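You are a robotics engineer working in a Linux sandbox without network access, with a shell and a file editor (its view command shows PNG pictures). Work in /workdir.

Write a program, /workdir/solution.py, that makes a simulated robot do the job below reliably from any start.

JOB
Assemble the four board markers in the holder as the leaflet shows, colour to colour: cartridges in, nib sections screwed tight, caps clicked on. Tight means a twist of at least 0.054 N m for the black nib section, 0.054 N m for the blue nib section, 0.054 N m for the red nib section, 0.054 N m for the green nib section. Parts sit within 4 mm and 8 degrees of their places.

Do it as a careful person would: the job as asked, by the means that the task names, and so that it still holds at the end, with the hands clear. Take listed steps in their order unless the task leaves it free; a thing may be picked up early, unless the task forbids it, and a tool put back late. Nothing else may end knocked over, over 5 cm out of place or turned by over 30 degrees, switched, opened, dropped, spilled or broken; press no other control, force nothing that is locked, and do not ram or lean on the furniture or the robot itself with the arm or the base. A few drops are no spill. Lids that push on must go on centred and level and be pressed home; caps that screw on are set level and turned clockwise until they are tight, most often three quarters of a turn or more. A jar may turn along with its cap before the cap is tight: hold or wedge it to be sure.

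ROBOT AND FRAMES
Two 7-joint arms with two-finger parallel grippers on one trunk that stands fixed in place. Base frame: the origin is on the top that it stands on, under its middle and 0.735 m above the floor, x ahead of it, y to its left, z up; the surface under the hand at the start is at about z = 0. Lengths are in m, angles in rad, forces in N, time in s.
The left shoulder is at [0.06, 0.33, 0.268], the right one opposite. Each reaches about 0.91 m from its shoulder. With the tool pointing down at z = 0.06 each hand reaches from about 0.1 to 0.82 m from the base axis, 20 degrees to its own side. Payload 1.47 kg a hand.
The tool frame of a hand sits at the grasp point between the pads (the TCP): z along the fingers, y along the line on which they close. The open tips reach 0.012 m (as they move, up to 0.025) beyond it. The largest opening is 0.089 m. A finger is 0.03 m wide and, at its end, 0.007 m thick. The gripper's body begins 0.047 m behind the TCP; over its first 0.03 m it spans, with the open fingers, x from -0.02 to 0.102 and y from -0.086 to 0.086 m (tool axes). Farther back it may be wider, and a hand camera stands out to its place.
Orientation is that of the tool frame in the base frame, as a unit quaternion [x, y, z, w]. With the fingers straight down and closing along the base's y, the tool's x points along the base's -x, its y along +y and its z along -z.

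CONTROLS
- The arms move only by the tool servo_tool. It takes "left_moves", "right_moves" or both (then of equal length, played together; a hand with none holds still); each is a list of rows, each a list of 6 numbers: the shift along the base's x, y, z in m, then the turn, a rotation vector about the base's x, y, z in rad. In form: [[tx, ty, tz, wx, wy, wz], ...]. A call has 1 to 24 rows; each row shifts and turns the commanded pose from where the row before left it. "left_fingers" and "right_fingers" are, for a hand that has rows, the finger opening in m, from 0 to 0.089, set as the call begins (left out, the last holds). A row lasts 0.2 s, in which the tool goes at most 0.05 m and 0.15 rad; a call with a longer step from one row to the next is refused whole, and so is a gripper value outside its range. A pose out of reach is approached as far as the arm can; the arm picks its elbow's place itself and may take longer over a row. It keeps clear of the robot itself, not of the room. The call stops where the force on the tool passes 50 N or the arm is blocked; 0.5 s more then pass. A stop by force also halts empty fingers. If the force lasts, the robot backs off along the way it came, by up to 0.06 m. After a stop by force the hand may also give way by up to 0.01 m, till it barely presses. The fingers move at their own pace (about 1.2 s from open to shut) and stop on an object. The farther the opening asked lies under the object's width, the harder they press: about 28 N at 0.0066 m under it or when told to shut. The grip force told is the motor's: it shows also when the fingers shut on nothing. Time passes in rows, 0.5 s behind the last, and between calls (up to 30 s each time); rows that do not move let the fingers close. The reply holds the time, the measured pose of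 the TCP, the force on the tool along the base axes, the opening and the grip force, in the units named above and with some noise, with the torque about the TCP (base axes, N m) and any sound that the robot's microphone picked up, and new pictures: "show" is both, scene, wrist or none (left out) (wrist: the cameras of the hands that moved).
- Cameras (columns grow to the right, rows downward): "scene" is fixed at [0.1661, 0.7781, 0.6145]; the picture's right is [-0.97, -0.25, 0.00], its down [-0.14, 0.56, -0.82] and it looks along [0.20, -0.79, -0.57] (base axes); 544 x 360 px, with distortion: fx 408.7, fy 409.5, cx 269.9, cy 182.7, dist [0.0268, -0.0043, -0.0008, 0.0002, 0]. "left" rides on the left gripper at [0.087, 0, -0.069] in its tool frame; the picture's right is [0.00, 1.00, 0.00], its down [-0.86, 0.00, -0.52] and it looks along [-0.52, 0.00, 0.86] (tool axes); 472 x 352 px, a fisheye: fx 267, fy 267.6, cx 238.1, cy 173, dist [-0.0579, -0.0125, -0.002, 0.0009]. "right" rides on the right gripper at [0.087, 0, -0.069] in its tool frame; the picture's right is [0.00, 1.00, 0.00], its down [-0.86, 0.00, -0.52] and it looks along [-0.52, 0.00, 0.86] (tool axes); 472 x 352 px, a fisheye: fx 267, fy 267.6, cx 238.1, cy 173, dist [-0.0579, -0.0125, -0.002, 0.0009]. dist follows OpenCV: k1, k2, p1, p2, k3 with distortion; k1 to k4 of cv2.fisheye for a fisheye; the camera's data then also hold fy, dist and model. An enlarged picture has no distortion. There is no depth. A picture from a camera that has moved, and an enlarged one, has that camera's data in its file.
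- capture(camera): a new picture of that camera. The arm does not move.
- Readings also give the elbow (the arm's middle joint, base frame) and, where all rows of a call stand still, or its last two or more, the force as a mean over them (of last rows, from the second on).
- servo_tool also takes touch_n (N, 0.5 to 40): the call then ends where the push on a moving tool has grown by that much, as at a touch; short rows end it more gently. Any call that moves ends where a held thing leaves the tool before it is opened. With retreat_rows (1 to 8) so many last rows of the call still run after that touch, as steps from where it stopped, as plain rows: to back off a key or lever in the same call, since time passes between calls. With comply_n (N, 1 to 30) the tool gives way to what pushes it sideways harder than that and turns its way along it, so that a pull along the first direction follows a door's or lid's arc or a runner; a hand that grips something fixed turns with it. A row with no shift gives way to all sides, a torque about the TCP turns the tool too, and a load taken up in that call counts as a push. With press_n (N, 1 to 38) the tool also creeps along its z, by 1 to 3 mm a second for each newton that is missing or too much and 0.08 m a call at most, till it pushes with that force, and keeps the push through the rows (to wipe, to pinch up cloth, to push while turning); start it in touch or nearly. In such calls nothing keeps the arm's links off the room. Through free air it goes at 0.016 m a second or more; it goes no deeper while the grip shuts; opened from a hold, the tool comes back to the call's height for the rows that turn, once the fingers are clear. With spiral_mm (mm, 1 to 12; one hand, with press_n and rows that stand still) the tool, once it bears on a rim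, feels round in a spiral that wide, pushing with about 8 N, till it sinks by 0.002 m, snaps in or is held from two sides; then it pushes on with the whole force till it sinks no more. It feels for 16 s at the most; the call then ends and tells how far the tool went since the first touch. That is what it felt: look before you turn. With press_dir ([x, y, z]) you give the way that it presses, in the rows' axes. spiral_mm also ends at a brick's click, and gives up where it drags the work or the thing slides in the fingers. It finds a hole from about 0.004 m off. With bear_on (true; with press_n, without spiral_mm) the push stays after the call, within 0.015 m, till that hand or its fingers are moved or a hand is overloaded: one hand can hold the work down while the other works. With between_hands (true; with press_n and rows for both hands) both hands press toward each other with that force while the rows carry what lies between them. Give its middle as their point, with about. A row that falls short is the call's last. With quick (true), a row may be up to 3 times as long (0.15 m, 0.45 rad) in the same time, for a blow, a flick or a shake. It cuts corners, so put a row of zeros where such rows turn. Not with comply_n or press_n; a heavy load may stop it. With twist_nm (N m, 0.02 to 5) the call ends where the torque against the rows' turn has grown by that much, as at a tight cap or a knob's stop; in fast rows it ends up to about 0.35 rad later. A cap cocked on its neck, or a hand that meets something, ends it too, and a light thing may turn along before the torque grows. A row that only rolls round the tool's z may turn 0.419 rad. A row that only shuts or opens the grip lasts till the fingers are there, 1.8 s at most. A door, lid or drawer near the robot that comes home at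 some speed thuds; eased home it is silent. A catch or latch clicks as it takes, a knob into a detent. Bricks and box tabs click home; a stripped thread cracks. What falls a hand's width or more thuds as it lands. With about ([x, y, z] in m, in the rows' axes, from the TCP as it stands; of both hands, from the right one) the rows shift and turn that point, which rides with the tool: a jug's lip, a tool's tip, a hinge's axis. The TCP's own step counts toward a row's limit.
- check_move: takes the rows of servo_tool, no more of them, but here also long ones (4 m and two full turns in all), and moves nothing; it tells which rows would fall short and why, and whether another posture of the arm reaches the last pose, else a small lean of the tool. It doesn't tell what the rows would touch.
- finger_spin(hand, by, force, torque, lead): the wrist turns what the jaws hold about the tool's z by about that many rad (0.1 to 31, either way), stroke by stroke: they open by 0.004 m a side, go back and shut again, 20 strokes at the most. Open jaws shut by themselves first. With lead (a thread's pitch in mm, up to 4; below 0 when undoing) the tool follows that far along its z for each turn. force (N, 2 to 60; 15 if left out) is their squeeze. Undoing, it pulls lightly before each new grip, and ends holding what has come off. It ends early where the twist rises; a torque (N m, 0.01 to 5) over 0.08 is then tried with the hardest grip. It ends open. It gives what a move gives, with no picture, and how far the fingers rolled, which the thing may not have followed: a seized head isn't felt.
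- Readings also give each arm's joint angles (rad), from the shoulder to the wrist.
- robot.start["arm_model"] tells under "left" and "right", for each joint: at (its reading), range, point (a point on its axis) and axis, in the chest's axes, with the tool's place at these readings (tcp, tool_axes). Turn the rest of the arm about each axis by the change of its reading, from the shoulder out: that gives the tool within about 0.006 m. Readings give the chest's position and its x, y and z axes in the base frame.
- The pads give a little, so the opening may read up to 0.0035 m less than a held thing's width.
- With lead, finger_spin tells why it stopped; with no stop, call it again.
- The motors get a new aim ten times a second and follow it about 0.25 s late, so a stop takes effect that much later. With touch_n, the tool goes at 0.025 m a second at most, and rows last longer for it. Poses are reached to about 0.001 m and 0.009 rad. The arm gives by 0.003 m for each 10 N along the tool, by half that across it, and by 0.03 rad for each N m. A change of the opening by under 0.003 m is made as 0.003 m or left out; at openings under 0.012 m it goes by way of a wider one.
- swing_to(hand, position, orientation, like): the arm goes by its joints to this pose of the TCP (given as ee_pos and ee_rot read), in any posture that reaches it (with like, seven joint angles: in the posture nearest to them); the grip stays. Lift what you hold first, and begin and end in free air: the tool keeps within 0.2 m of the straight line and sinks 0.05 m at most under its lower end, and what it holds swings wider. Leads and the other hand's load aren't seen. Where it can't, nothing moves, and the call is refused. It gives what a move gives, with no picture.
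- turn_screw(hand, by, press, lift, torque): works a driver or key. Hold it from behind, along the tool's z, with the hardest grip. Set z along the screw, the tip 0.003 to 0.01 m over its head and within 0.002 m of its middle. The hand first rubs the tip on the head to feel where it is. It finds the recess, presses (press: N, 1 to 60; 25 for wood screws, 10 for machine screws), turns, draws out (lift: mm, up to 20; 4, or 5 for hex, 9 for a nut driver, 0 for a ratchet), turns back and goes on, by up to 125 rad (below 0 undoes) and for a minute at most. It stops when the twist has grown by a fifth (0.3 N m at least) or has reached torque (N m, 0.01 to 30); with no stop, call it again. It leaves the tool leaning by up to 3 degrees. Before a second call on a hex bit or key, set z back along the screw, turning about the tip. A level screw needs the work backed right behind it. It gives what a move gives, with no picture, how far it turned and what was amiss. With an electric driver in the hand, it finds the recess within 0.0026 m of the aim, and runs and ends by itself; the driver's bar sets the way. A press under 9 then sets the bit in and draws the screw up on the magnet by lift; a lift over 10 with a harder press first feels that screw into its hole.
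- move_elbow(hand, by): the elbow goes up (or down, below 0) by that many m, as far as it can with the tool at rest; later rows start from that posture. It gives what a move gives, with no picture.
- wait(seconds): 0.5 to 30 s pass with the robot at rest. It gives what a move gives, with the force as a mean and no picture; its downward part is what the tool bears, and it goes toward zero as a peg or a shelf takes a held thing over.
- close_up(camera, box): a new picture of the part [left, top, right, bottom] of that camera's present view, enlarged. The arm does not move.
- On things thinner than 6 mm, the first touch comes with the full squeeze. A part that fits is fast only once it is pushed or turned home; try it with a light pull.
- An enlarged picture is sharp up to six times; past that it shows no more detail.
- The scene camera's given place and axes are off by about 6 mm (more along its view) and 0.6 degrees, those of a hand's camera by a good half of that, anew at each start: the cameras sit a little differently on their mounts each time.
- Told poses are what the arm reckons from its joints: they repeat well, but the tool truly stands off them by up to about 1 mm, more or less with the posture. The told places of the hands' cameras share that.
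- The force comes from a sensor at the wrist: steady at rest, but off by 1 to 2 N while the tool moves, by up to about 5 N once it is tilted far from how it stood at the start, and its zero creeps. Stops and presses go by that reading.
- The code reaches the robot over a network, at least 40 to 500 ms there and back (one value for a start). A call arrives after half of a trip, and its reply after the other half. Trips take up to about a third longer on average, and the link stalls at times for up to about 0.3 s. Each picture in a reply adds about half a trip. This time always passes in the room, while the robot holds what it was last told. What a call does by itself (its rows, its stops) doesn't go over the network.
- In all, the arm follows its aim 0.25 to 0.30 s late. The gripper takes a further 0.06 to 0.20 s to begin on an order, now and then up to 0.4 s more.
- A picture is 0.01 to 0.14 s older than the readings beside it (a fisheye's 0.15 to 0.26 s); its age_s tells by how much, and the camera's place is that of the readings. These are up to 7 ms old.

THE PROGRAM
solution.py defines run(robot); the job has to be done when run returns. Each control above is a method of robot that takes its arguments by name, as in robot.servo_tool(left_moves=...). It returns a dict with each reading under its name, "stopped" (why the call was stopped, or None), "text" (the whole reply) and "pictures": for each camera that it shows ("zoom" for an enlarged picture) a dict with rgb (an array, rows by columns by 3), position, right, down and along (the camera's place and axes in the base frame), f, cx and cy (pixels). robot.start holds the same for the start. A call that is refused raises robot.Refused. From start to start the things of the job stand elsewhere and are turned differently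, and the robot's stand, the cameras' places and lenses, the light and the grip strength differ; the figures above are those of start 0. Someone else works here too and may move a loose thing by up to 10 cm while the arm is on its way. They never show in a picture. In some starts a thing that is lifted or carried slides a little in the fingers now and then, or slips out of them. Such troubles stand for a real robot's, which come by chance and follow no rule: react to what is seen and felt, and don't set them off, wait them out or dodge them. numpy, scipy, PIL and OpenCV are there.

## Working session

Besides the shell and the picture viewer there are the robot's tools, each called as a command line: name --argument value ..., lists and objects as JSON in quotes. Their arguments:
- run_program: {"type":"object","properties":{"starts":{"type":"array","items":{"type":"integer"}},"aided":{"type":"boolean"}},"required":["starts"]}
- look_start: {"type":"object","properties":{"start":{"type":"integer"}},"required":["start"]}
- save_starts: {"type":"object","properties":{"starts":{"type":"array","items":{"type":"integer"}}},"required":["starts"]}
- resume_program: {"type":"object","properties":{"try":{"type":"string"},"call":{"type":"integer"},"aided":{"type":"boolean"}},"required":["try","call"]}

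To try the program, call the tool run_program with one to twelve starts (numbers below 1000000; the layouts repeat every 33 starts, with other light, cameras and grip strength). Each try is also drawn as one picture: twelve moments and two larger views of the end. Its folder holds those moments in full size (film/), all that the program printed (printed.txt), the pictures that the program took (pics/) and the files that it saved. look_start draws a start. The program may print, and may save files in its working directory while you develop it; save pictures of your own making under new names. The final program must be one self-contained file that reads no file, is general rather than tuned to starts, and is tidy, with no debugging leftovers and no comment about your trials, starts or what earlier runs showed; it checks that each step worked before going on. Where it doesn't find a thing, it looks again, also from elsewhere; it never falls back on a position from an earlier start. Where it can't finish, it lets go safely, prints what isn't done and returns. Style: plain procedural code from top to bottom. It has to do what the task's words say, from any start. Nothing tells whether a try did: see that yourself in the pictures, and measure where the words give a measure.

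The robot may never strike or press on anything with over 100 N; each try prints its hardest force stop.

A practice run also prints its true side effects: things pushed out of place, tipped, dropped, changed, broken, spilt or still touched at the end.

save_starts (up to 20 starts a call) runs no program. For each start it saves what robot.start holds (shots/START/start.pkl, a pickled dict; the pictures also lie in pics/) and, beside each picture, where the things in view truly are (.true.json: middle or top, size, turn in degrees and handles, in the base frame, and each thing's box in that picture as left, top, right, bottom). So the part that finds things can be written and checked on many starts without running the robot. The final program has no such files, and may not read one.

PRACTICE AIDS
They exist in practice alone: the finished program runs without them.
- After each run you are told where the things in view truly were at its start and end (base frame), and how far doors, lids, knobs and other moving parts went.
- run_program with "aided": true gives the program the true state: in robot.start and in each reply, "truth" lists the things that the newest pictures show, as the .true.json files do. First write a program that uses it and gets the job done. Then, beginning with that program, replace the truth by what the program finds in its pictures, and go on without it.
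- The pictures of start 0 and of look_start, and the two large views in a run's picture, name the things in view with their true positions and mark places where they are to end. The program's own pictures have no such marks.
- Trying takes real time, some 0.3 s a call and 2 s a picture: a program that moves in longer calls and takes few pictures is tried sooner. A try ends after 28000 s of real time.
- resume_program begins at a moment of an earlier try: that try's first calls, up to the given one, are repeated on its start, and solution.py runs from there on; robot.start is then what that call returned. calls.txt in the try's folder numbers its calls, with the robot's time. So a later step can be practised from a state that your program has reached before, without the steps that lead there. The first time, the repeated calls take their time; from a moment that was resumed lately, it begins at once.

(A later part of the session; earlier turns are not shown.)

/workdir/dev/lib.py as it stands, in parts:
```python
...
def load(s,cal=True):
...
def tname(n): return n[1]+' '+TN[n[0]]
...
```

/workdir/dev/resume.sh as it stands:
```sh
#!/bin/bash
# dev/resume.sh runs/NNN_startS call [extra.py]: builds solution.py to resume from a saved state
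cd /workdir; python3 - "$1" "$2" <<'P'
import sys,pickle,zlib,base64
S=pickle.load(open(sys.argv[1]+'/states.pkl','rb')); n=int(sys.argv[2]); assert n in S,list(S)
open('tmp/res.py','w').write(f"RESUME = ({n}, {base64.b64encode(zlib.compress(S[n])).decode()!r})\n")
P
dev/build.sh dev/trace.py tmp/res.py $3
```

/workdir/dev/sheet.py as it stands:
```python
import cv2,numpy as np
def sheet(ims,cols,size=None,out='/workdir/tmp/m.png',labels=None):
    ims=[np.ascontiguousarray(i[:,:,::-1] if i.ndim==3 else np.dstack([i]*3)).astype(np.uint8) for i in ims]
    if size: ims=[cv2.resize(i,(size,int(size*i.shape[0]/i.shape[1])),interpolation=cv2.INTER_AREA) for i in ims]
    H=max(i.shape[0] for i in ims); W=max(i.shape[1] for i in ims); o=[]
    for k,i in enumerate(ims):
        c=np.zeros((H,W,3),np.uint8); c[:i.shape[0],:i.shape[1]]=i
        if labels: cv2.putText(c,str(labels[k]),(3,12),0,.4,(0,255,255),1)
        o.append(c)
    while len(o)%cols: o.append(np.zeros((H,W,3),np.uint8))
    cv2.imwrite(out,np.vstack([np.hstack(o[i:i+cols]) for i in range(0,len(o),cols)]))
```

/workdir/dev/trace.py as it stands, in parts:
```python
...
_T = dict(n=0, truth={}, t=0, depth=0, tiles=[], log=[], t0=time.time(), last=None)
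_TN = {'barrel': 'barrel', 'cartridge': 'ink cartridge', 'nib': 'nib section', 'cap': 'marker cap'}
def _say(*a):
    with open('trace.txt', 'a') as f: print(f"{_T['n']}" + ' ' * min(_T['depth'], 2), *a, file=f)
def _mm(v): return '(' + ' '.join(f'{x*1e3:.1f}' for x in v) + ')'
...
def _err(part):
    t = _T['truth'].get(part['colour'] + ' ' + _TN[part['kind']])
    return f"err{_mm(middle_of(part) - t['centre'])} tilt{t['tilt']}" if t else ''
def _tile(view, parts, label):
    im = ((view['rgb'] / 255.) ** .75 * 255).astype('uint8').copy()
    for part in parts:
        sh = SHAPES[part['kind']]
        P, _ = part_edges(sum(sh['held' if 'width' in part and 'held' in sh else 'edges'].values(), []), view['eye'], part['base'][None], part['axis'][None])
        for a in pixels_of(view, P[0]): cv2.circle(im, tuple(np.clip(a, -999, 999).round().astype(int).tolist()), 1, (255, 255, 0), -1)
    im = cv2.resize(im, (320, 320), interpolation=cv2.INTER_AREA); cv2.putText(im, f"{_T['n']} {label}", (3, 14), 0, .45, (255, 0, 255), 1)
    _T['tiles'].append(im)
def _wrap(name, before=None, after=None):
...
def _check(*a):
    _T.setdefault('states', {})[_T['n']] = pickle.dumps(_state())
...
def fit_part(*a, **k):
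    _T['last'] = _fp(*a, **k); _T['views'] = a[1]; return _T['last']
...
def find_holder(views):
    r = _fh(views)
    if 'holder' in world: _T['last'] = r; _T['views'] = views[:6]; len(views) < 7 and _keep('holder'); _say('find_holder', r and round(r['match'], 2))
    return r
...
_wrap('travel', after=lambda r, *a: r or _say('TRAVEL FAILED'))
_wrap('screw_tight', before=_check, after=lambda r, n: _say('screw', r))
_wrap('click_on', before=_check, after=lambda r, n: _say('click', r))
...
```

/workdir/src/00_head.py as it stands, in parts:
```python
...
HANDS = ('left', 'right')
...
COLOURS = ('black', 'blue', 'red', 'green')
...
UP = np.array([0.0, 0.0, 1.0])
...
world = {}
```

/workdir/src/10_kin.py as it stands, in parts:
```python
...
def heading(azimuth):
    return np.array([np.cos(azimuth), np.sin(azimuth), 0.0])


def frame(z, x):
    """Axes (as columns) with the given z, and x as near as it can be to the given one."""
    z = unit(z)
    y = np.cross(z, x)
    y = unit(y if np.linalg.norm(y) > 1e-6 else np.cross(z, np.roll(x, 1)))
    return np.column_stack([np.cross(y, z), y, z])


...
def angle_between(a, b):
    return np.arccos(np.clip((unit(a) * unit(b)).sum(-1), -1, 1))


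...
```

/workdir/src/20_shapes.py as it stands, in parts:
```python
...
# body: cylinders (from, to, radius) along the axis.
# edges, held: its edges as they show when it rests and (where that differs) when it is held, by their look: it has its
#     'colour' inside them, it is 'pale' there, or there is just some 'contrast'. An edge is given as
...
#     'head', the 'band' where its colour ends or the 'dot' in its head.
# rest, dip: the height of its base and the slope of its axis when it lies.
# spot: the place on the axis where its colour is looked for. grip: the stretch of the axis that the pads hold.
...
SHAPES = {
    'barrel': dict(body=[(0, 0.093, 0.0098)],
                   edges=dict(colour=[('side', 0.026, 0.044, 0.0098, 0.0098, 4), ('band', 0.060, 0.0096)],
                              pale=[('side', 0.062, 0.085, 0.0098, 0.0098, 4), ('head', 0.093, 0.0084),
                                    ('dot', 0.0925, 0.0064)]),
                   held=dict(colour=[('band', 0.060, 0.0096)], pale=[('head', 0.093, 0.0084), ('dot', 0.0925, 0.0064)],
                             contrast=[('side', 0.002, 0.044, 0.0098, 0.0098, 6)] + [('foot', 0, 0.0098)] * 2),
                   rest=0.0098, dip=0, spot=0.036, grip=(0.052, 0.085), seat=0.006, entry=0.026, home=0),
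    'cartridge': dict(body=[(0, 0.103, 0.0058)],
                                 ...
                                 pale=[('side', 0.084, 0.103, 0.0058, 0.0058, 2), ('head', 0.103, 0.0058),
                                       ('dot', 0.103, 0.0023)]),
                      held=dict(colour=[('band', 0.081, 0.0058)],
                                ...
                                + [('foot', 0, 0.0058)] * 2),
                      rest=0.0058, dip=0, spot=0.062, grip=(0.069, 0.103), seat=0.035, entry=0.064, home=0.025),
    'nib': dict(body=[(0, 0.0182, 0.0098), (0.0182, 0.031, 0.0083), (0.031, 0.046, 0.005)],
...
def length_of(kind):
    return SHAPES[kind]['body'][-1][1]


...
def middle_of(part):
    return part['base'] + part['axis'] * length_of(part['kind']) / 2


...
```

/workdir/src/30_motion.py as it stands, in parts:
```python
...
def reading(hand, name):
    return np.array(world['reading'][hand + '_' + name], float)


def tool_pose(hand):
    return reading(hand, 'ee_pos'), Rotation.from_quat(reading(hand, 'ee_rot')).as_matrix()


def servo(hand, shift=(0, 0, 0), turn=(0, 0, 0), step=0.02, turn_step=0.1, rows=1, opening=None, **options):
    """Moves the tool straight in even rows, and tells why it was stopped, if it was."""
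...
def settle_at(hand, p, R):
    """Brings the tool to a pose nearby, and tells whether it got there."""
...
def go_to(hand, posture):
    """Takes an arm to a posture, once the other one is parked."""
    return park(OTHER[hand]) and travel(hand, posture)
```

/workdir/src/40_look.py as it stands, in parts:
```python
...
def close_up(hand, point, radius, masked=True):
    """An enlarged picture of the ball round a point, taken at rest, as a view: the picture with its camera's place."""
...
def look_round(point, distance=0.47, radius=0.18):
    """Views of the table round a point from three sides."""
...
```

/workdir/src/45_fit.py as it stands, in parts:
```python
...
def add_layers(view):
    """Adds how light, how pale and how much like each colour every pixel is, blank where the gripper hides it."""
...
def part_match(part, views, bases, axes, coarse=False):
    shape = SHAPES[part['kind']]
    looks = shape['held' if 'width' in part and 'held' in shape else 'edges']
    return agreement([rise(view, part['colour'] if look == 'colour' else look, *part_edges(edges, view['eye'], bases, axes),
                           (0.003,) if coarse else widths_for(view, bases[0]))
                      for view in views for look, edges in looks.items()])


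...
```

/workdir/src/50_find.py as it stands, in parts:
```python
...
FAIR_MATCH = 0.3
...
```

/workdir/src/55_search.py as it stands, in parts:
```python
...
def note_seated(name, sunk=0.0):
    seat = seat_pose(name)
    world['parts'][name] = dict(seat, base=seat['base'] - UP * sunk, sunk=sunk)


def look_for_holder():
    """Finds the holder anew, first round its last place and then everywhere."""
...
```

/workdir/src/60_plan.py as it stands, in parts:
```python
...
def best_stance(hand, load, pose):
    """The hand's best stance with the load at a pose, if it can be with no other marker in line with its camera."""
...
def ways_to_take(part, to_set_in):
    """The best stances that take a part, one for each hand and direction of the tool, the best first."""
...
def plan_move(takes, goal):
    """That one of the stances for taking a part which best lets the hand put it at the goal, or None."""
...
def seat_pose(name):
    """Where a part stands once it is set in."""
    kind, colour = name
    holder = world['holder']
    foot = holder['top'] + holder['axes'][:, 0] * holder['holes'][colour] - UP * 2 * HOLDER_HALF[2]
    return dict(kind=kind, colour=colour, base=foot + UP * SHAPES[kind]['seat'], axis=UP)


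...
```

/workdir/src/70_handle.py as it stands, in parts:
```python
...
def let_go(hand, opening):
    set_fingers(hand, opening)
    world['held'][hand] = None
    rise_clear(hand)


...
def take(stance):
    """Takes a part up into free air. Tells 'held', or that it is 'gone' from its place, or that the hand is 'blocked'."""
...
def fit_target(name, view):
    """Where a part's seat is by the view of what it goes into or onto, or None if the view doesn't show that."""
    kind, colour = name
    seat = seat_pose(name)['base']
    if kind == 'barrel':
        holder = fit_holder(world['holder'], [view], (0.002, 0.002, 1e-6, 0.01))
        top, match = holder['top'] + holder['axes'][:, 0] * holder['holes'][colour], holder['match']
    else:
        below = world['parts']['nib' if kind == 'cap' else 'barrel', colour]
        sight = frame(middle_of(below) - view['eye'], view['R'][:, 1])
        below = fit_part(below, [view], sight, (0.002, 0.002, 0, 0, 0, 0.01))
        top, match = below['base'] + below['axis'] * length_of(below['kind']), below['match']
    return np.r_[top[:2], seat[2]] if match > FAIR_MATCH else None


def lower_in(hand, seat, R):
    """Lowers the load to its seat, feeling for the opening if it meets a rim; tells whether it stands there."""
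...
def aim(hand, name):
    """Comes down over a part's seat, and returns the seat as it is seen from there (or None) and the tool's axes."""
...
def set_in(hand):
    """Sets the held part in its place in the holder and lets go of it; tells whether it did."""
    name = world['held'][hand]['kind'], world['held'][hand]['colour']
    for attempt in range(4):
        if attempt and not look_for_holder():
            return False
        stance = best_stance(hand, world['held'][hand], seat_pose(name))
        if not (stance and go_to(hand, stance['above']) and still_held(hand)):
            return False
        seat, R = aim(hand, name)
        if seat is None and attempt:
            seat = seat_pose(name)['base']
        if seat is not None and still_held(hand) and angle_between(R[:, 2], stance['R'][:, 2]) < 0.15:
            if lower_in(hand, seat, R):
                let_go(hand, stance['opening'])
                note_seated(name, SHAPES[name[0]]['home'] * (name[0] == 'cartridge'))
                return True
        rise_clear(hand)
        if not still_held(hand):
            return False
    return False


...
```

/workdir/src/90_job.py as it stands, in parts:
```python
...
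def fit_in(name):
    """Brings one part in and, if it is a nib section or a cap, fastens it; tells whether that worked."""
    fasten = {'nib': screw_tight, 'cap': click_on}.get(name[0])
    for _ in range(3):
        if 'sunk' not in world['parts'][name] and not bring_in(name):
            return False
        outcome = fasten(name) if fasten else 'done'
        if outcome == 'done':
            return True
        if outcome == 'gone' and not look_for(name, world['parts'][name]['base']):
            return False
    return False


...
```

View /workdir/tmp/m.png

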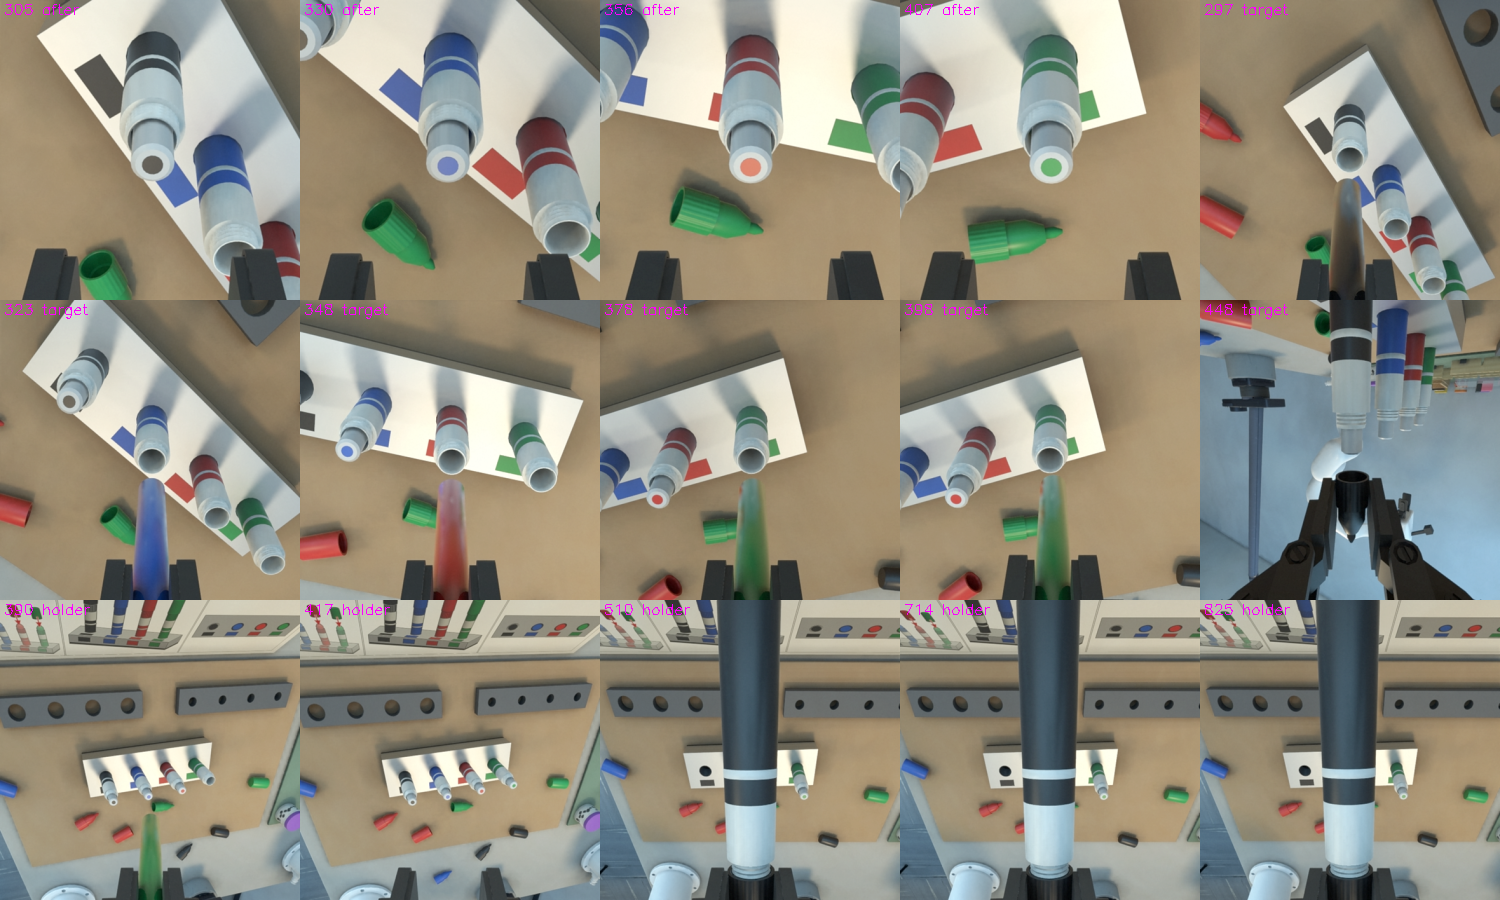

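```bash
cd /workdir; cat > tmp/k6.py <<'E'
exec(open('/workdir/dev/lib.py').read())
K=pickle.load(open('/workdir/runs/033_start8/kept.pkl','rb'))+[k for r in ('032_start8','032_start11') for k in pickle.load(open(f'/workdir/runs/{r}/kept.pkl','rb'))]
for r in (.0021,.0024,.0027,.003):
  SHAPES['cartridge']['edges']=dict(pale=[('dot',.103,r)]); s=''
  for n,tag,part,views,T in K:
    if tag=='after':
        v=add_layers(views[0]); q=dict(part,base=part['base']-UP*.025); t=T[tname(('cartridge',part['colour']))]['centre']
        f=fit_part(q,[v],np.eye(3),(.002,.002,0,0,0,0)); g=fit_part(dict(q,base=q['base']+[.012,0,0]),[v],np.eye(3),(.002,.002,0,0,0,0))
        s+=f" | {f['match']:.2f} {((middle_of(f)-t)*1e3).round(1)} off {g['match']:.2f}"
  print(r,s)
SHAPES['cartridge']['edges']=dict(pale=[('dot',.103,.0026)]); e=[]
SHAPES['barrel']['edges']=dict(colour=[('side',.026,.044,.0098,.0098,4),('band',.060,.0096)],pale=[('dot',.0925,.0064)],contrast=[('side',.062,.085,.0098,.0098,3),('head',.093,.0084)])
for n,tag,part,views,T in K:
    if tag=='target' and part['kind']=='barrel' and 'width' not in part:
        v=add_layers(views[0]); t=T[tname(('barrel',part['colour']))]
        if abs(t['centre'][2]-.061)>.002: continue
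        q=dict(part,axis=UP,base=np.array(t['centre'])-UP*.0465); sight=frame(middle_of(q)-v['eye'],v['R'][:,1])
        f=fit_part(q,[v],sight,(.002,.002,0,0,0,.01))
        g=[fit_part(dict(q,base=q['base']+.02*heading(a)),[v],sight,(.002,.002,0,0,0,.01))['match'] for a in np.arange(6)]
        c=fit_part(dict(q,kind='cartridge',base=q['base']+UP*.004),[v],np.eye(3),(.002,.002,0,0,0,0))['match']
        print(n,part['colour'],f"slant {np.degrees(angle_between(v['R'][:,2],-UP)):.0f} old {part['match']:.2f} new {f['match']:.2f}",((f['base']+f['axis']*.093-q['base']-UP*.093)*1e3).round(1),f'off {max(g):.2f} dot {c:.2f}')
E
export OMP_NUM_THREADS=1 OPENBLAS_NUM_THREADS=1; python3 tmp/k6.py
```

```text
0.0021  | 0.67 [-0.8 -0.2 -0.1] off 0.41 | 0.56 [ 0.4  0.  -0.1] off 0.56 | 0.61 [-0.5  0.5 -0.1] off 0.49 | 0.63 [-0.4  0.4 -0.1] off 0.51
0.0024  | 0.86 [-0.2  0.3 -0.1] off 0.40 | 0.69 [-0.   0.6 -0.1] off 0.47 | 0.76 [ 0.   0.3 -0.1] off 0.36 | 0.78 [-0.3 -0.3 -0.1] off 0.43
0.0027  | 0.95 [-0.2  0.3 -0.1] off 0.49 | 0.83 [-0.1  0.6 -0.1] off 0.44 | 0.88 [ 0.2  0.2 -0.1] off 0.32 | 0.91 [-0.2 -0.3 -0.1] off 0.36
0.003  | 0.90 [-0.2  0.3 -0.1] off 0.52 | 0.77 [-0.1  0.6 -0.1] off 0.42 | 0.83 [ 0.1  0.2 -0.1] off 0.32 | 0.86 [-0.2 -0.3 -0.1] off 0.36
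297 black slant 0 old 0.41 new 0.61 [-0.3  0.6 -0.2] off 0.34 dot 0.46
323 blue slant 0 old 0.40 new 0.61 [ 0.  -0.1  0. ] off 0.29 dot 0.61
348 red slant 0 old 0.30 new 0.51 [ 0.3  0.7 -0.2] off 0.27 dot 0.37
378 green slant 0 old 0.25 new 0.48 [ 0.6 -0.1 -0.2] off 0.24 dot 0.38
398 green slant 0 old 0.26 new 0.46 [ 1.2 -0.  -0.4] off 0.25 dot 0.58
448 black slant 75 old 0.46 new 0.47 [-0.7 -0.   1.2] off 0.38 dot 0.30
298 black slant 0 old 0.36 new 0.56 [-0.4  0.7 -0.1] off 0.34 dot 0.31
308 black slant 5 old 0.19 new 0.46 [-0.   3.5 -1. ] off 0.32 dot 0.20
327 black slant 5 old 0.18 new 0.43 [-0.2  0.7 -0.2] off 0.32 dot 0.39
350 black slant 4 old 0.20 new 0.48 [-0.   3.7 -1.1] off 0.35 dot 0.26
376 blue slant 0 old 0.34 new 0.53 [ 0.1  0.2 -0.1] off 0.31 dot 0.25
383 blue slant 11 old 0.04 new 0.31 [ 1.5  2.4 -0.7] off 0.34 dot 0.25
402 blue slant 12 old 0.04 new 0.29 [-0.3 -1.2  0.3] off 0.35 dot 0.24
428 red slant 0 old 0.19 new 0.37 [-0.5  0.8 -0.2] off 0.31 dot 0.64
522 red slant 9 old 0.07 new 0.26 [-1.6 -2.5 -0.8] off 0.34 dot 0.38
550 green slant 0 old 0.12 new 0.31 [ 0.4 -0.8 -0.3] off 0.36 dot 0.68
637 green slant 0 old 0.11 new 0.28 [ 0.1 -0.5 -0.2] off 0.38 dot 0.24
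671 black slant 60 old 0.31 new 0.34 [-0.6 -0.7  1.8] off 0.28 dot 0.01
888 black slant 75 old 0.58 new 0.59 [-0.4  0.4 -0. ] off 0.38 dot 0.32
1031 blue slant 45 old 0.35 new 0.39 [ 0.1 -0.1 -0.1] off 0.27 dot 0.31
327 black slant 0 old 0.34 new 0.48 [-0.7  0.2 -0.1] off 0.24 dot 0.38
353 blue slant 0 old 0.28 new 0.41 [-1.1 -0.1 -0.3] off 0.22 dot 0.42
368 blue slant 2 old 0.22 new 0.36 [-0.8 -0.1 -0.2] off 0.37 dot 0.17
396 red slant 0 old 0.26 new 0.43 [-0.7 -0.1 -0.2] off 0.37 dot 0.42
410 red slant 3 old 0.17 new 0.30 [ 0.3 -0.3 -0.1] off 0.35 dot 0.22
436 green slant 0 old 0.23 new 0.33 [-0.8 -0.6 -0.3] off 0.36 dot 0.39
450 green slant 0 old 0.10 new 0.27 [-0.1 -1.2 -0.4] off 0.37 dot 0.29
534 black slant 60 old 0.33 new 0.37 [-0.2 -0.3  0.8] off 0.42 dot 0.02
669 blue slant 60 old 0.41 new 0.43 [-0.1  0.4 -0.1] off 0.42 dot 0.03
835 red slant 60 old 0.09 new 0.09 [-1.9 -0.1 -0.2] off 0.17 dot 0.16
855 red slant 63 old 0.11 new 0.14 [-1.5 -1.  -2.6] off 0.20 dot 0.05
```

```bash
cd /workdir; cat > dev/ed.py <<'E'
def sub(f,a,b,n=1):
    s=open(f).read(); assert s.count(a)>=1,(f,a); open(f,'w').write(s.replace(a,b) if n==0 else s.replace(a,b,n))
def between(f,a,b,new):
    s=open(f).read(); i=s.index(a); j=s.index(b,i) if b else len(s); open(f,'w').write(s[:i]+new+s[j:])
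E
python3 - <<'E'
exec(open('dev/ed.py').read())
f='src/20_shapes.py'
between(f,"# edges, held:","# rest, dip","""# edges, held, seated: its edges as they show when it is loose and, where that differs, held or in the holder. They go
#     by their look: it has its 'colour' inside them, it is 'pale' there, or there is just some 'contrast'. An edge is
#     ('side', from, to, radius there, radius there, number of probes) or (what, place, radius) of its 'foot', its
#     'head', the 'band' where its colour ends or the 'dot' in its head.
""")
sub(f,"""                   rest=0.0098, dip=0,""","""                   seated=dict(colour=[('side', 0.026, 0.044, 0.0098, 0.0098, 4), ('band', 0.060, 0.0096)],
                               pale=[('dot', 0.0925, 0.0064)],
                               contrast=[('side', 0.062, 0.085, 0.0098, 0.0098, 3), ('head', 0.093, 0.0084)]),
                   rest=0.0098, dip=0,""")
sub(f,"""                      rest=0.0058, dip=0,""","""                      seated=dict(pale=[('dot', 0.103, 0.0027)]),
                      rest=0.0058, dip=0,""")
sub(f,"('dot', 0.103, 0.0023)","('dot', 0.103, 0.0027)")
f='src/45_fit.py'
sub(f,"""    looks = shape['held' if 'width' in part and 'held' in shape else 'edges']
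""","""    looks = shape.get('held' if 'width' in part else 'seated' if 'sunk' in part else 'edges', shape['edges'])
""")
f='src/70_handle.py'
sub(f,"return np.r_[top[:2], seat[2]] if match > FAIR_MATCH else None","return np.r_[top[:2], seat[2]] if match > 0.36 else None")
sub(f,"note_seated(name, SHAPES[name[0]]['home'] * (name[0] == 'cartridge'))","note_seated(name)")
f='src/80_top.py'
open(f,'a').write('''

def check_standing(name):
    """Looks whether a barrel or a cartridge has sunk into its place. Tells 'done' or that it is 'gone'."""
    note_seated(name, SHAPES[name[0]]['home'])
    part = world['parts'][name]
    top = part['base'] + UP * length_of(name[0])
    hand = min(HANDS, key=lambda hand: np.linalg.norm(tool_pose(hand)[0] - top))
    views = [close_up(hand, top - UP * 0.02, 0.05)]
    for attempt in range(2):
        matches = [fit_part(part, [view], np.eye(3), (0.0015, 0.0015, 0, 0, 0, 0))['match'] for view in views]
        if max(matches, default=0) > (0.7 if name[0] == 'cartridge' else 0.4):
            return 'done'
        if attempt == 0 and look_for_holder():
            part = world['parts'][name]
            views = look_round(part['base'] + UP * (length_of(name[0]) - 0.02), 0.3, 0.05)
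    return 'gone'
''')
f='src/90_job.py'
sub(f,"""    fasten = {'nib': screw_tight, 'cap': click_on}.get(name[0])""","""    finish = {'nib': screw_tight, 'cap': click_on}.get(name[0], check_standing)""")
sub(f,"outcome = fasten(name) if fasten else 'done'","outcome = finish(name)")
f='dev/trace.py'
sub(f,"sh['held' if 'width' in part and 'held' in sh else 'edges']","sh.get('held' if 'width' in part else 'seated' if 'sunk' in part else 'edges', sh['edges'])")
sub(f,"_wrap('screw_tight'","_wrap('check_standing', after=lambda r, n: _say('stands' if r == 'done' else 'STANDS NOT', f\"{_T['last']['match']:.2f}\", _err(_T['last'])))\n_wrap('screw_tight'")
E
cat > tmp/e1.py <<'E'
def _offset(name, dx, dy):
    part = world['parts'][name]; stance = plan_move(ways_to_take(part, True), seat_pose(name)); hand = stance['hand']
    if take(stance) != 'held': return
    stance = best_stance(hand, world['held'][hand], seat_pose(name)); go_to(hand, stance['above'])
    seat, R = aim(hand, name)
    if seat is None: seat = seat_pose(name)['base']
    load = world['held'][hand]; p = seat - R @ load['base']; entry = SHAPES[name[0]]['entry']; ay = R[:, 1]; ax = np.cross(ay, UP)
    settle_at(hand, p + UP * (entry + .008) + (dx * ax + dy * ay) / 1000, R)
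    for force in (2, 4):
        servo(hand, -UP * (tool_pose(hand)[0][2] - p[2] + .009), step=.002, touch_n=force); a = tool_pose(hand)[0] - p; Fa = reading(hand, 'ft_force')
        v = close_up(hand, seat, .03); _tile(v, [], f'{dx} {dy}'); T = _T['truth']; b = T[name[1] + ' barrel']; t = T.get(name[1] + ' ' + _TN[name[0]])
        _say('OFFS', dx, dy, 'touch', _mm([a @ ax, a @ ay, a[2]]), Fa, t and (t['centre'], t['tilt']), b['centre'], b['tilt'])
    if a[2] > .004: _say(lower_in(hand, seat, R))
    let_go(hand, stance['opening']); note_seated(name); fit_in(name)
def resumed():
    for n, p in world['parts'].items():
        if n[0] == 'cartridge': note_seated(n, .025)
    for kind in ('nib', 'cap'):
        for c, o in zip(COLOURS, [(1.2, 0), (2, 0), (0, 1.5), (-2.4, 0)] if kind == 'nib' else [(0, 0), (2, 0), (0, 2), (-3.5, 0)]): _check(); _offset((kind, c), *o)
        find_holder(look_round(world['holder']['top'], 0.45, 0.2))
E
dev/resume.sh runs/033_start8 417 tmp/e1.py
```

```text
(no output)
```

resume_program --try "033_start8" --call 417 --aided true

```text
start 8: the program ran to its end; ended at 2148 s after 974 calls; force stops 0; side effects: none; picture: runs/034_start8/film.png
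truly, at the start (base frame, m): marker holder middle [0.392, 0.135, 0.024], turned -88.0 degrees; black barrel middle [0.487, 0.215, 0.055], turned -90.0 degrees; black ink cartridge middle [0.487, 0.015, 0.06], turned -90.0 degrees; blue barrel middle [0.487, 0.315, 0.055], turned -90.0 degrees; blue ink cartridge middle [0.487, -0.085, 0.06], turned -90.0 degrees; red barrel middle [0.487, 0.165, 0.055], turned -90.0 degrees; red ink cartridge middle [0.487, 0.065, 0.06], turned -90.0 degrees; green barrel middle [0.487, 0.265, 0.055], turned -90.0 degrees; green ink cartridge middle [0.487, -0.035, 0.06], turned -90.0 degrees; black nib section middle [0.166, 0.042, 0.009], turned -121.0 degrees; black marker cap middle [0.212, -0.032, 0.019], turned -21.0 degrees; blue nib section middle [0.109, 0.142, 0.009], turned -145.0 degrees; blue marker cap middle [0.381, 0.368, 0.019], turned -32.0 degrees; red nib section middle [0.297, 0.249, 0.017], turned -129.0 degrees; red marker cap middle [0.251, 0.188, 0.019], turned 25.0 degrees; green nib section middle [0.303, 0.102, 0.017], turned -163.0 degrees
truly, at the end (base frame, m): marker holder middle [0.393, 0.135, 0.024], turned -88.0 degrees; black barrel middle [0.391, 0.21, 0.061], turned -45.0 degrees; black ink cartridge middle [0.391, 0.209, 0.07], turned -61.0 degrees; blue barrel middle [0.392, 0.16, 0.061], turned -124.0 degrees; blue ink cartridge middle [0.392, 0.159, 0.07], turned -93.0 degrees; red barrel middle [0.394, 0.11, 0.061], turned -65.0 degrees; red ink cartridge middle [0.394, 0.11, 0.07], turned -97.0 degrees; green barrel middle [0.396, 0.06, 0.061], turned -86.0 degrees; green ink cartridge middle [0.396, 0.06, 0.07], turned -86.0 degrees; black nib section middle [0.391, 0.21, 0.122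], turned 122.0 degrees; black marker cap middle [0.391, 0.21, 0.136], turned 71.0 degrees; blue nib section middle [0.392, 0.16, 0.122], turned -123.0 degrees; blue marker cap middle [0.392, 0.16, 0.136], turned -4.0 degrees; red nib section middle [0.394, 0.11, 0.122], turned -105.0 degrees; red marker cap middle [0.394, 0.11, 0.136], turned -149.0 degrees; green nib section middle [0.396, 0.06, 0.122], turned -103.0 degrees
```

```bash
cd /workdir; cat runs/034_start8/trace.txt | cut -c1-170
```

```text
417 take left b-75 open+16 roll0.0 grip2.8 cost10.7
427  see 0.89 moved (0.2 0.2 0.0) err(-0.1 0.5 -0.0) tilt98
445 in hand 0.76 nom (-0.4 -0.1 -0.5) turn 0.033 true-nom(tool)(0.0 0.0 -0.5) tilt0
445 target 0.44 err(-1.0 -0.7 1.3) tilt0 (-0.2 -0.4 0.0)
451 OFFS 1.2 0 touch (1.3 0.2 -0.3) [0.1 0.7 1.1] ([0.389, 0.208, 0.128], 1) [0.389, 0.209, 0.061] 1
454 OFFS 1.2 0 touch (1.2 0.2 -0.3) [0.3 0.7 1.7] ([0.389, 0.208, 0.128], 1) [0.389, 0.209, 0.061] 1
456 == nib black
469   top 0.88 (-0.5 0.4 -0.3) [ 0.001 -0.003] err(-0.1 -0.1 0.1) tilt0 rolls [-2.4  1.7] left
555   stroke 32 stopped
569   stroke 32 stopped
578   top 0.87 (0.4 0.5 -5.9) [ 0.003 -0.001] err(-0.1 0.0 0.5) tilt0 rolls [-2.4  1.7] left
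579  screw done
579 take left b60 open+16 roll-0.0 grip3.1 cost11.1
587  see 0.87 moved (-0.4 0.2 0.0) err(-0.4 0.2 -0.0) tilt98
609 in hand 0.53 nom (-0.1 -0.1 -0.1) turn -0.024 true-nom(tool)(-0.4 0.1 -0.9) tilt0
609 target 0.19 err(2.3 0.2 0.5) tilt0 None
615 OFFS 2 0 touch (2.2 -1.1 6.1) [0.1 0.9 1.1] ([0.388, 0.159, 0.135], 0) [0.392, 0.16, 0.06] 0
618 OFFS 2 0 touch (2.1 -0.9 6.0) [0.  1.  1.6] ([0.388, 0.159, 0.135], 0) [0.391, 0.16, 0.06] 0
620 lower_in (-0.2 0.4 -0.7)
620 True
622 == nib blue
636   top 0.85 (-0.4 -0.2 -0.5) [-0.001  0.006] err(-0.1 0.6 -0.1) tilt0 rolls [-1.8  2.3] left
721   stroke 32 stopped
734   stroke 32 stopped
745   top 0.83 (1.1 -0.2 -6.2) [ 0.    -0.004] err(0.3 0.4 0.2) tilt0 rolls [-1.8  2.3] left
746  screw done
746 take left b-75 open+16 roll0.0 grip2.8 cost10.2
751  see 0.94 moved (0.0 0.4 0.0) err(0.4 0.6 -0.0) tilt98
770 in hand 0.71 nom (-0.6 0.0 -0.6) turn 0.048 true-nom(tool)(-0.5 -1.0 -0.6) tilt0
770 target 0.52 err(0.3 0.1 1.1) tilt0 (0.3 0.2 0.0)
774 OFFS 0 1.5 touch (0.2 0.8 0.2) [-0.1  0.3 -0.3] ([0.393, 0.11, 0.129], 0) [0.393, 0.11, 0.061] 0
777 OFFS 0 1.5 touch (0.3 0.4 -0.4) [-0.2  0.8  1.4] ([0.393, 0.11, 0.128], 0) [0.393, 0.11, 0.061] 0
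779 == nib red
792   top 0.92 (-0.5 0.7 -0.3) [0.002 0.007] err(-0.4 0.6 0.1) tilt0 rolls [-1.8  2.3] left
875   stroke 32 stopped
887   stroke 32 stopped
897   top 0.91 (0.5 -0.3 -5.9) [0.004 0.003] err(-0.3 0.5 0.5) tilt0 rolls [-1.8  2.3] left
898  screw done
898 take left b-45 open+16 roll-0.0 grip2.8 cost10.1
905  see 0.94 moved (0.5 0.0 -0.0) err(0.0 0.5 -0.0) tilt98
924 in hand 0.48 FIT (-0.2 0.0 -0.2) turn 0.085 true-nom(tool)(0.5 -0.7 -0.3) tilt1
924 target 0.44 err(-0.1 0.7 1.0) tilt0 (0.7 0.3 0.0)
929 OFFS -2.4 0 touch (-2.5 -0.1 6.2) [-0.4  0.8  0.7] ([0.392, 0.056, 0.134], 5) [0.395, 0.06, 0.06] 0
932 OFFS -2.4 0 touch (-1.8 0.6 6.2) [-0.2  0.6  1.3] ([0.392, 0.057, 0.134], 5) [0.395, 0.06, 0.06] 0
934 lower_in (-0.7 -0.6 0.2)
934 True
936 == nib green
950   top 0.83 (0.7 0.8 -0.2) [ 0.    -0.004] err(-0.4 0.4 0.2) tilt0 rolls [-0.4  3.7] left
1034   stroke 32 stopped
1046   stroke 32 stopped
1059   top 0.81 (0.7 0.0 -6.4) [ 0.002 -0.006] err(-0.3 0.6 -0.0) tilt0 rolls [-0.4  3.7] left
1060  screw done
1071 find_holder 0.7
1071 take left b-90 open+16 roll0.0 grip2.5 cost9.0
1078  see 0.75 moved (0.0 -0.7 -0.0) err(-0.5 0.3 -0.6) tilt90
1099 in hand 0.51 nom (-0.9 0.4 0.5) turn -0.019 true-nom(tool)(-0.7 0.5 -0.7) tilt1
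1099 target 0.77 err(-0.7 -0.4 1.5) tilt0 (0.9 -0.1 0.0)
1105 OFFS 0 0 touch (-0.2 0.2 -1.2) [0.3 0.  1.5] ([0.391, 0.21, 0.137], 1) [0.391, 0.21, 0.06] 0
1108 OFFS 0 0 touch (0.1 0.4 -1.3) [0.2 0.  2. ] ([0.391, 0.21, 0.137], 1) [0.391, 0.21, 0.06] 0
1110 == cap black
1124   top 0.79 (0.9 0.1 -1.1) [ 0.01  -0.008] err(-0.5 0.6 -0.7) tilt0 rolls [-2.4  1.7] left
1130     ! servo  heard: snap
1148   top 0.79 (0.5 0.2 -2.8) [ 0.008 -0.002] err(0.1 -0.3 -0.4) tilt0 rolls [-2.4  1.7] left
1149  click done
1149 take left b-60 open+16 roll0.0 grip2.5 cost9.6
1156  see 0.91 moved (0.5 0.8 -0.0) err(0.1 0.3 0.5) tilt90
1178 in hand 0.65 FIT (-1.1 0.1 0.2) turn 0.054 true-nom(tool)(-0.4 -0.3 0.0) tilt2
1178 target 0.88 err(-1.5 0.0 -0.3) tilt0 (0.2 -0.6 0.0)
1184 OFFS 2 0 touch (1.0 -0.3 -0.4) [ 0.1 -0.4  1.3] ([0.392, 0.159, 0.137], 1) [0.392, 0.159, 0.06] 0
1185   ! servo the force on the tool changed by as much as was asked; the commanded pose now lies on the row's line, as far a heard: snap
1187 OFFS 2 0 touch (1.3 -0.4 -1.2) [ 0.7 -0.2 -0.8] ([0.392, 0.159, 0.137], 1) [0.391, 0.159, 0.061] 0
1189 == cap blue
1203   top 0.80 (-0.1 0.7 -2.7) [ 0.011 -0.003] err(0.3 0.3 -0.3) tilt0 rolls [-2.5  1.6] left
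1229   top 0.80 (0.8 0.6 -2.6) [ 0.009 -0.   ] err(0.3 0.3 -0.2) tilt0 rolls [-2.5  1.6] left
1230  click done
1230 take right b-90 open+16 roll-0.0 grip2.5 cost11.4
1238  see 0.95 moved (0.9 -0.6 0.0) err(0.3 -0.7 -0.6) tilt90
1261 in hand 0.46 FIT (0.0 -0.0 -1.1) turn 0.076 true-nom(tool)(-0.8 0.3 -0.1) tilt1
1261 target 0.54 err(0.3 0.0 -2.1) tilt0 (1.2 -0.6 0.0)
1265 OFFS 0 2 touch (0.1 1.4 -0.6) [0.1 0.4 0.4] ([0.394, 0.111, 0.138], 5) [0.394, 0.11, 0.061] 1
1268 OFFS 0 2 touch (0.6 1.9 -0.8) [-0.1  0.3  1.5] ([0.394, 0.111, 0.138], 5) [0.395, 0.11, 0.061] 1
1270 == cap red
1285   top 0.85 (1.1 0.5 -1.8) [-0.009  0.003] err(-0.0 0.2 -1.4) tilt0 rolls [-1.8  2.3] left
1290     ! servo  heard: snap
1307   top 0.85 (0.8 0.3 -2.7) [-0.001  0.004] err(-0.1 0.1 -0.3) tilt0 rolls [-1.8  2.3] left
1308  click done
1308 take left b-75 open+16 roll0.0 grip2.5 cost8.9
1314  see 0.89 moved (0.2 -0.3 0.0) err(0.5 -0.1 -0.6) tilt90
1331 in hand 0.44 FIT (-0.8 -0.8 -0.4) turn 0.062 None
1331 target 0.70 err(-0.8 0.3 0.2) tilt0 (0.3 -0.4 0.0)
1335 OFFS -3.5 0 touch (-3.7 -0.5 0.4) [ 0.5 -0.8  0.6] ([0.391, 0.057, 0.138], 5) [0.394, 0.059, 0.061] 2
1338 OFFS -3.5 0 touch (-3.6 -0.9 0.2) [ 0.3 -1.   1.8] ([0.391, 0.057, 0.138], 5) [0.394, 0.059, 0.061] 2
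1340 == cap green
1355   top 0.81 (0.2 0.4 -2.1) [0.011 0.01 ] err(-0.7 0.3 -1.7) tilt0 rolls [-2.   2.1] left
1361     ! servo  heard: snap
1379   top 0.81 (0.4 0.2 -3.2) [0.006 0.009] err(-0.6 0.1 -0.8) tilt0 rolls [-2.   2.1] left
1380  click done
1391 find_holder 0.67
1391 real 1130 sim 2147.2
```

View /workdir/runs/034_start8/film.png

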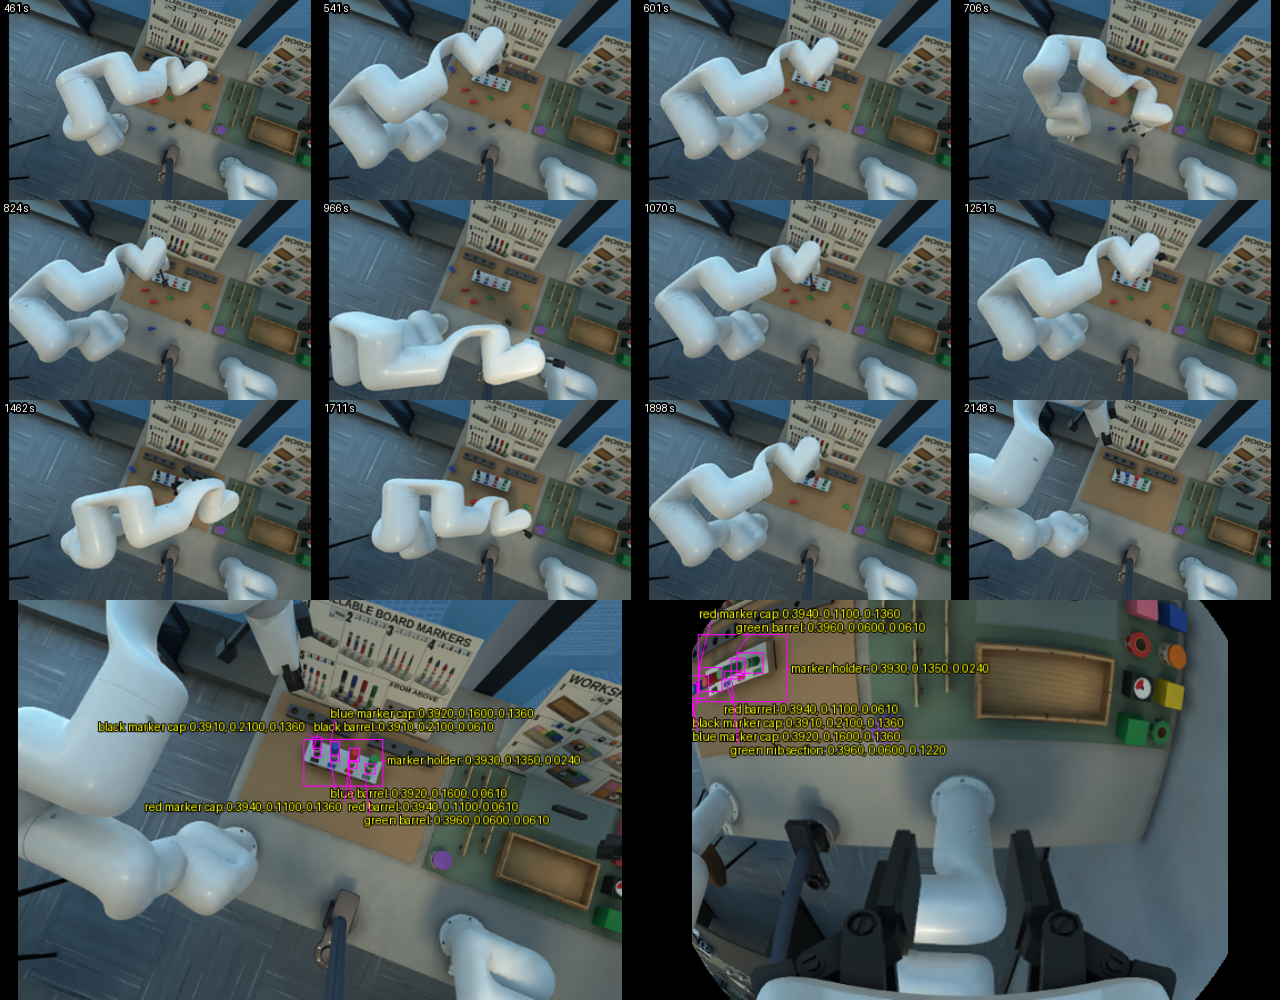

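```bash
cd /workdir; awk '$1>=538 && $1<=571' runs/034_start8/log.txt | sed 's/servo_tool left//; s/q\[.*\]/ /; s/np.float64//g' | cut -c1-210; grep twist runs/034_start8/log.txt | sed 's/servo_tool left//; s/q\[[^]]*\]/ /' | cut -c1-200
```

```text
538 878.5  4x(-2.2 0.3 0.0)[0. 0. 0.] {'press_n': 14} -> (390.2 209.7 143.9) F[-0.6, 0.8, 14.3] T0.01 w0.0164    
539 882.6  17x(0.0 0.0 0.0)[ 0.   0.  -4.1] {'press_n': 14} -> (389.5 210.0 142.4) F[0.1, 1.2, 13.2] T0.01 w0.0164    
540 884.1  4x(-0.6 -0.1 0.0)[0. 0. 0.] {'press_n': 7.1} -> (388.0 209.9 142.4) F[0.6, 0.8, 6.6] T0.0 w0.0164    
541 885.6  4x(0.9 0.0 0.0)[0. 0. 0.] {'press_n': 1.0} -> (387.0 211.2 142.6) F[0.6, 0.2, 1.3] T0.02 w0.0164    
542 887.1  4x(1.9 -1.3 0.0)[0. 0. 0.] {'press_n': 1} -> (388.4 209.9 142.5) F[-0.2, 1.1, 1.0] T0.0 w0.0164    
543 888.4  1x(0.0 0.0 0.0)[0. 0. 0.] {'left_fingers': 0.028} -> (388.4 210.0 142.4) F[0.1, 0.6, 0.6] T0.0 w0.0275    
544 890.6  8x(0.5 -0.1 2.7)[0.   0.   2.81] {} -> (389.7 209.9 144.6) F[0.1, 0.9, 0.5] T-0.01 w0.0275    
545 891.5  1x(-0.8 0.0 0.5)[ 0.   -0.01 -0.  ] {} -> (388.8 209.7 145.7) F[-0.4, 0.7, 0.5] T-0.01 w0.0275    
546 892.8  1x(0.0 0.0 0.0)[0. 0. 0.] {'left_fingers': 0.008} -> (388.7 209.8 145.5) F[0.0, 0.8, 0.4] T-0.01 w0.0164    
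547 894.3  4x(0.2 0.1 0.0)[0. 0. 0.] {'press_n': 8.3} -> (390.9 209.3 145.2) F[-1.4, 1.2, 8.0] T0.0 w0.0164    
548 895.8  4x(-2.0 0.6 0.0)[0. 0. 0.] {'press_n': 16.2} -> (391.1 209.5 145.0) F[-1.5, 1.2, 16.1] T0.0 w0.0164    
549 897.3  4x(-2.2 0.4 0.0)[0. 0. 0.] {'press_n': 24.1} -> (391.3 209.4 144.9) F[-1.7, 1.4, 24.5] T0.01 w0.0164    
550 898.8  4x(-2.4 0.5 0.0)[0. 0. 0.] {'press_n': 32.0} -> (390.9 208.9 144.7) F[-1.2, 2.1, 31.3] T0.0 w0.0168    
551 900.3  4x(-2.0 1.0 0.0)[0. 0. 0.] {'press_n': 32} -> (389.0 209.6 144.6) F[-0.2, 1.0, 29.7] T-0.01 w0.0164    
552 901.3  22x(0.0 0.0 0.0)[ 0.   0.  -1.5] {'press_n': 32, 'twist_nm': 0.09} -> (389.4 210.1 145.3) F[-0.9, 1.0, 2.8] T0.02 w0.0164   stopped in row 2 (left hand): the torque grew by the amount asked; the comm
553 902.8  4x(-0.5 -0.2 0.0)[0. 0. 0.] {'press_n': 1.0} -> (389.3 210.2 145.4) F[0.0, 1.0, 0.4] T0.01 w0.0164    
554 904.3  4x(-0.4 -0.3 0.0)[0. 0. 0.] {'press_n': 1} -> (388.2 210.0 145.4) F[-0.2, 1.1, 0.4] T-0.01 w0.0164    
555 905.6  1x(0.0 0.0 0.0)[0. 0. 0.] {'left_fingers': 0.028} -> (388.2 210.0 145.3) F[0.1, 1.0, 0.7] T-0.01 w0.0275    
556 906.5  1x(0.7 -0.1 -0.2)[0.   0.   0.03] {} -> (389.3 209.4 144.5) F[0.1, 1.0, 0.6] T0.0 w0.0275    
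557 907.3  1x(-0.4 0.5 0.6)[0.01 0.03 0.  ] {} -> (389.1 210.2 145.9) F[0.1, 1.1, 0.5] T0.01 w0.0275    
558 908.2  1x(-0.2 -0.3 -0.8)[0. 0. 0.] {} -> (388.4 210.0 144.3) F[-0.2, 1.1, 0.7] T0.01 w0.0275    
559 909.1  1x(0.5 -0.1 0.8)[0. 0. 0.] {} -> (388.9 209.1 145.5) F[0.0, 1.2, 0.5] T0.0 w0.0275    
560 910.4  1x(0.0 0.0 0.0)[0. 0. 0.] {'left_fingers': 0.008} -> (388.7 210.1 145.4) F[0.0, 0.8, 0.9] T0.0 w0.0164    
561 911.9  4x(0.2 -0.2 0.0)[0. 0. 0.] {'press_n': 8.675} -> (390.6 209.4 145.0) F[-0.6, 1.8, 9.5] T0.0 w0.0164    
562 913.4  4x(-1.7 0.5 0.0)[0. 0. 0.] {'press_n': 16.45} -> (391.3 208.8 145.1) F[-1.3, 2.2, 16.7] T0.0 w0.0164    
563 914.9  4x(-2.4 1.1 0.0)[0. 0. 0.] {'press_n': 24.225} -> (391.3 209.3 144.9) F[-1.2, 1.6, 24.8] T0.01 w0.0164    
564 916.3  4x(-2.4 0.6 0.0)[0. 0. 0.] {'press_n': 32.0} -> (390.7 209.9 144.7) F[-0.7, 1.5, 32.7] T0.0 w0.0164    
565 917.8  4x(-1.8 0.0 0.0)[0. 0. 0.] {'press_n': 32} -> (389.4 209.7 144.5) F[-0.1, 1.6, 30.8] T0.0 w0.0164    
566 918.9  22x(0.0 0.0 0.0)[ 0.   0.  -1.5] {'press_n': 32, 'twist_nm': 0.09} -> (390.0 209.5 145.2) F[-1.0, 1.5, 3.3] T0.0 w0.0164   stopped in row 2 (left hand): the torque grew by the amount asked; the comma
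567 920.3  4x(-1.1 0.4 0.0)[0. 0. 0.] {'press_n': 1.0} -> (388.8 209.3 146.2) F[0.1, 1.1, 0.1] T0.0 w0.0164    
568 921.8  4x(0.1 0.6 0.0)[0. 0. 0.] {'press_n': 1} -> (388.7 210.2 145.4) F[0.1, 0.8, 1.6] T0.0 w0.0164    
569 923.1  1x(0.0 0.0 0.0)[0. 0. 0.] {'left_fingers': 0.028} -> (388.7 210.2 145.3) F[0.2, 0.8, 0.6] T0.0 w0.0275    
570 926.2  12x(0.7 -0.6 58.5)[0. 0. 0.] {'touch_n': 5} -> (389.6 209.8 203.9) F[-0.2, 0.9, 0.3] T0.0 w0.0275    
571 927.9  5x(-0.2 -0.2 -0.1)[ 0.    0.   -1.82] {} -> (390.1 209.5 204.0) F[-0.3, 0.7, 0.3] T0.01 w0.0275    
552 901.3  22x(0.0 0.0 0.0)[ 0.   0.  -1.5] {'press_n': 32, 'twist_nm': 0.09} -> (389.4 210.1 145.3) F[-0.9, 1.0, 2.8] T0.02 w0.0164   stopped in row 2 (left hand): the torque grew by the amount asked
566 918.9  22x(0.0 0.0 0.0)[ 0.   0.  -1.5] {'press_n': 32, 'twist_nm': 0.09} -> (390.0 209.5 145.2) F[-1.0, 1.5, 3.3] T0.0 w0.0164   stopped in row 2 (left hand): the torque grew by the amount asked;
718 1155.7  22x(0.0 0.0 0.0)[ 0.   0.  -1.5] {'press_n': 32, 'twist_nm': 0.09} -> (391.1 159.7 141.6) F[-1.2, 1.7, 3.0] T0.0 w0.0164   stopped in row 3 (left hand): the torque grew by the amount asked
731 1172.5  22x(0.0 0.0 0.0)[ 0.   0.  -1.5] {'press_n': 32, 'twist_nm': 0.09} -> (391.4 159.0 141.8) F[-1.3, 1.6, 3.4] T0.01 w0.016   stopped in row 2 (left hand): the torque grew by the amount asked
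872 1399.8  22x(0.0 0.0 0.0)[ 0.   0.  -1.5] {'press_n': 32, 'twist_nm': 0.09} -> (392.9 110.0 141.8) F[-0.9, 1.6, 2.2] T0.01 w0.0168   stopped in row 2 (left hand): the torque grew by the amount aske
884 1415.4  22x(0.0 0.0 0.0)[ 0.   0.  -1.5] {'press_n': 32, 'twist_nm': 0.09} -> (393.1 110.1 141.6) F[-1.5, 1.3, 2.2] T0.0 w0.0168   stopped in row 2 (left hand): the torque grew by the amount asked
1031 1642.4  22x(0.0 0.0 0.0)[ 0.   0.  -1.5] {'press_n': 32, 'twist_nm': 0.09} -> (395.9 60.4 141.7) F[-0.7, 1.2, 2.7] T0.01 w0.0164   stopped in row 2 (left hand): the torque grew by the amount aske
1043 1658.2  22x(0.0 0.0 0.0)[ 0.   0.  -1.5] {'press_n': 32, 'twist_nm': 0.09} -> (395.4 60.3 141.7) F[-0.4, 0.7, 2.3] T0.03 w0.016   stopped in row 2 (left hand): the torque grew by the amount asked
```

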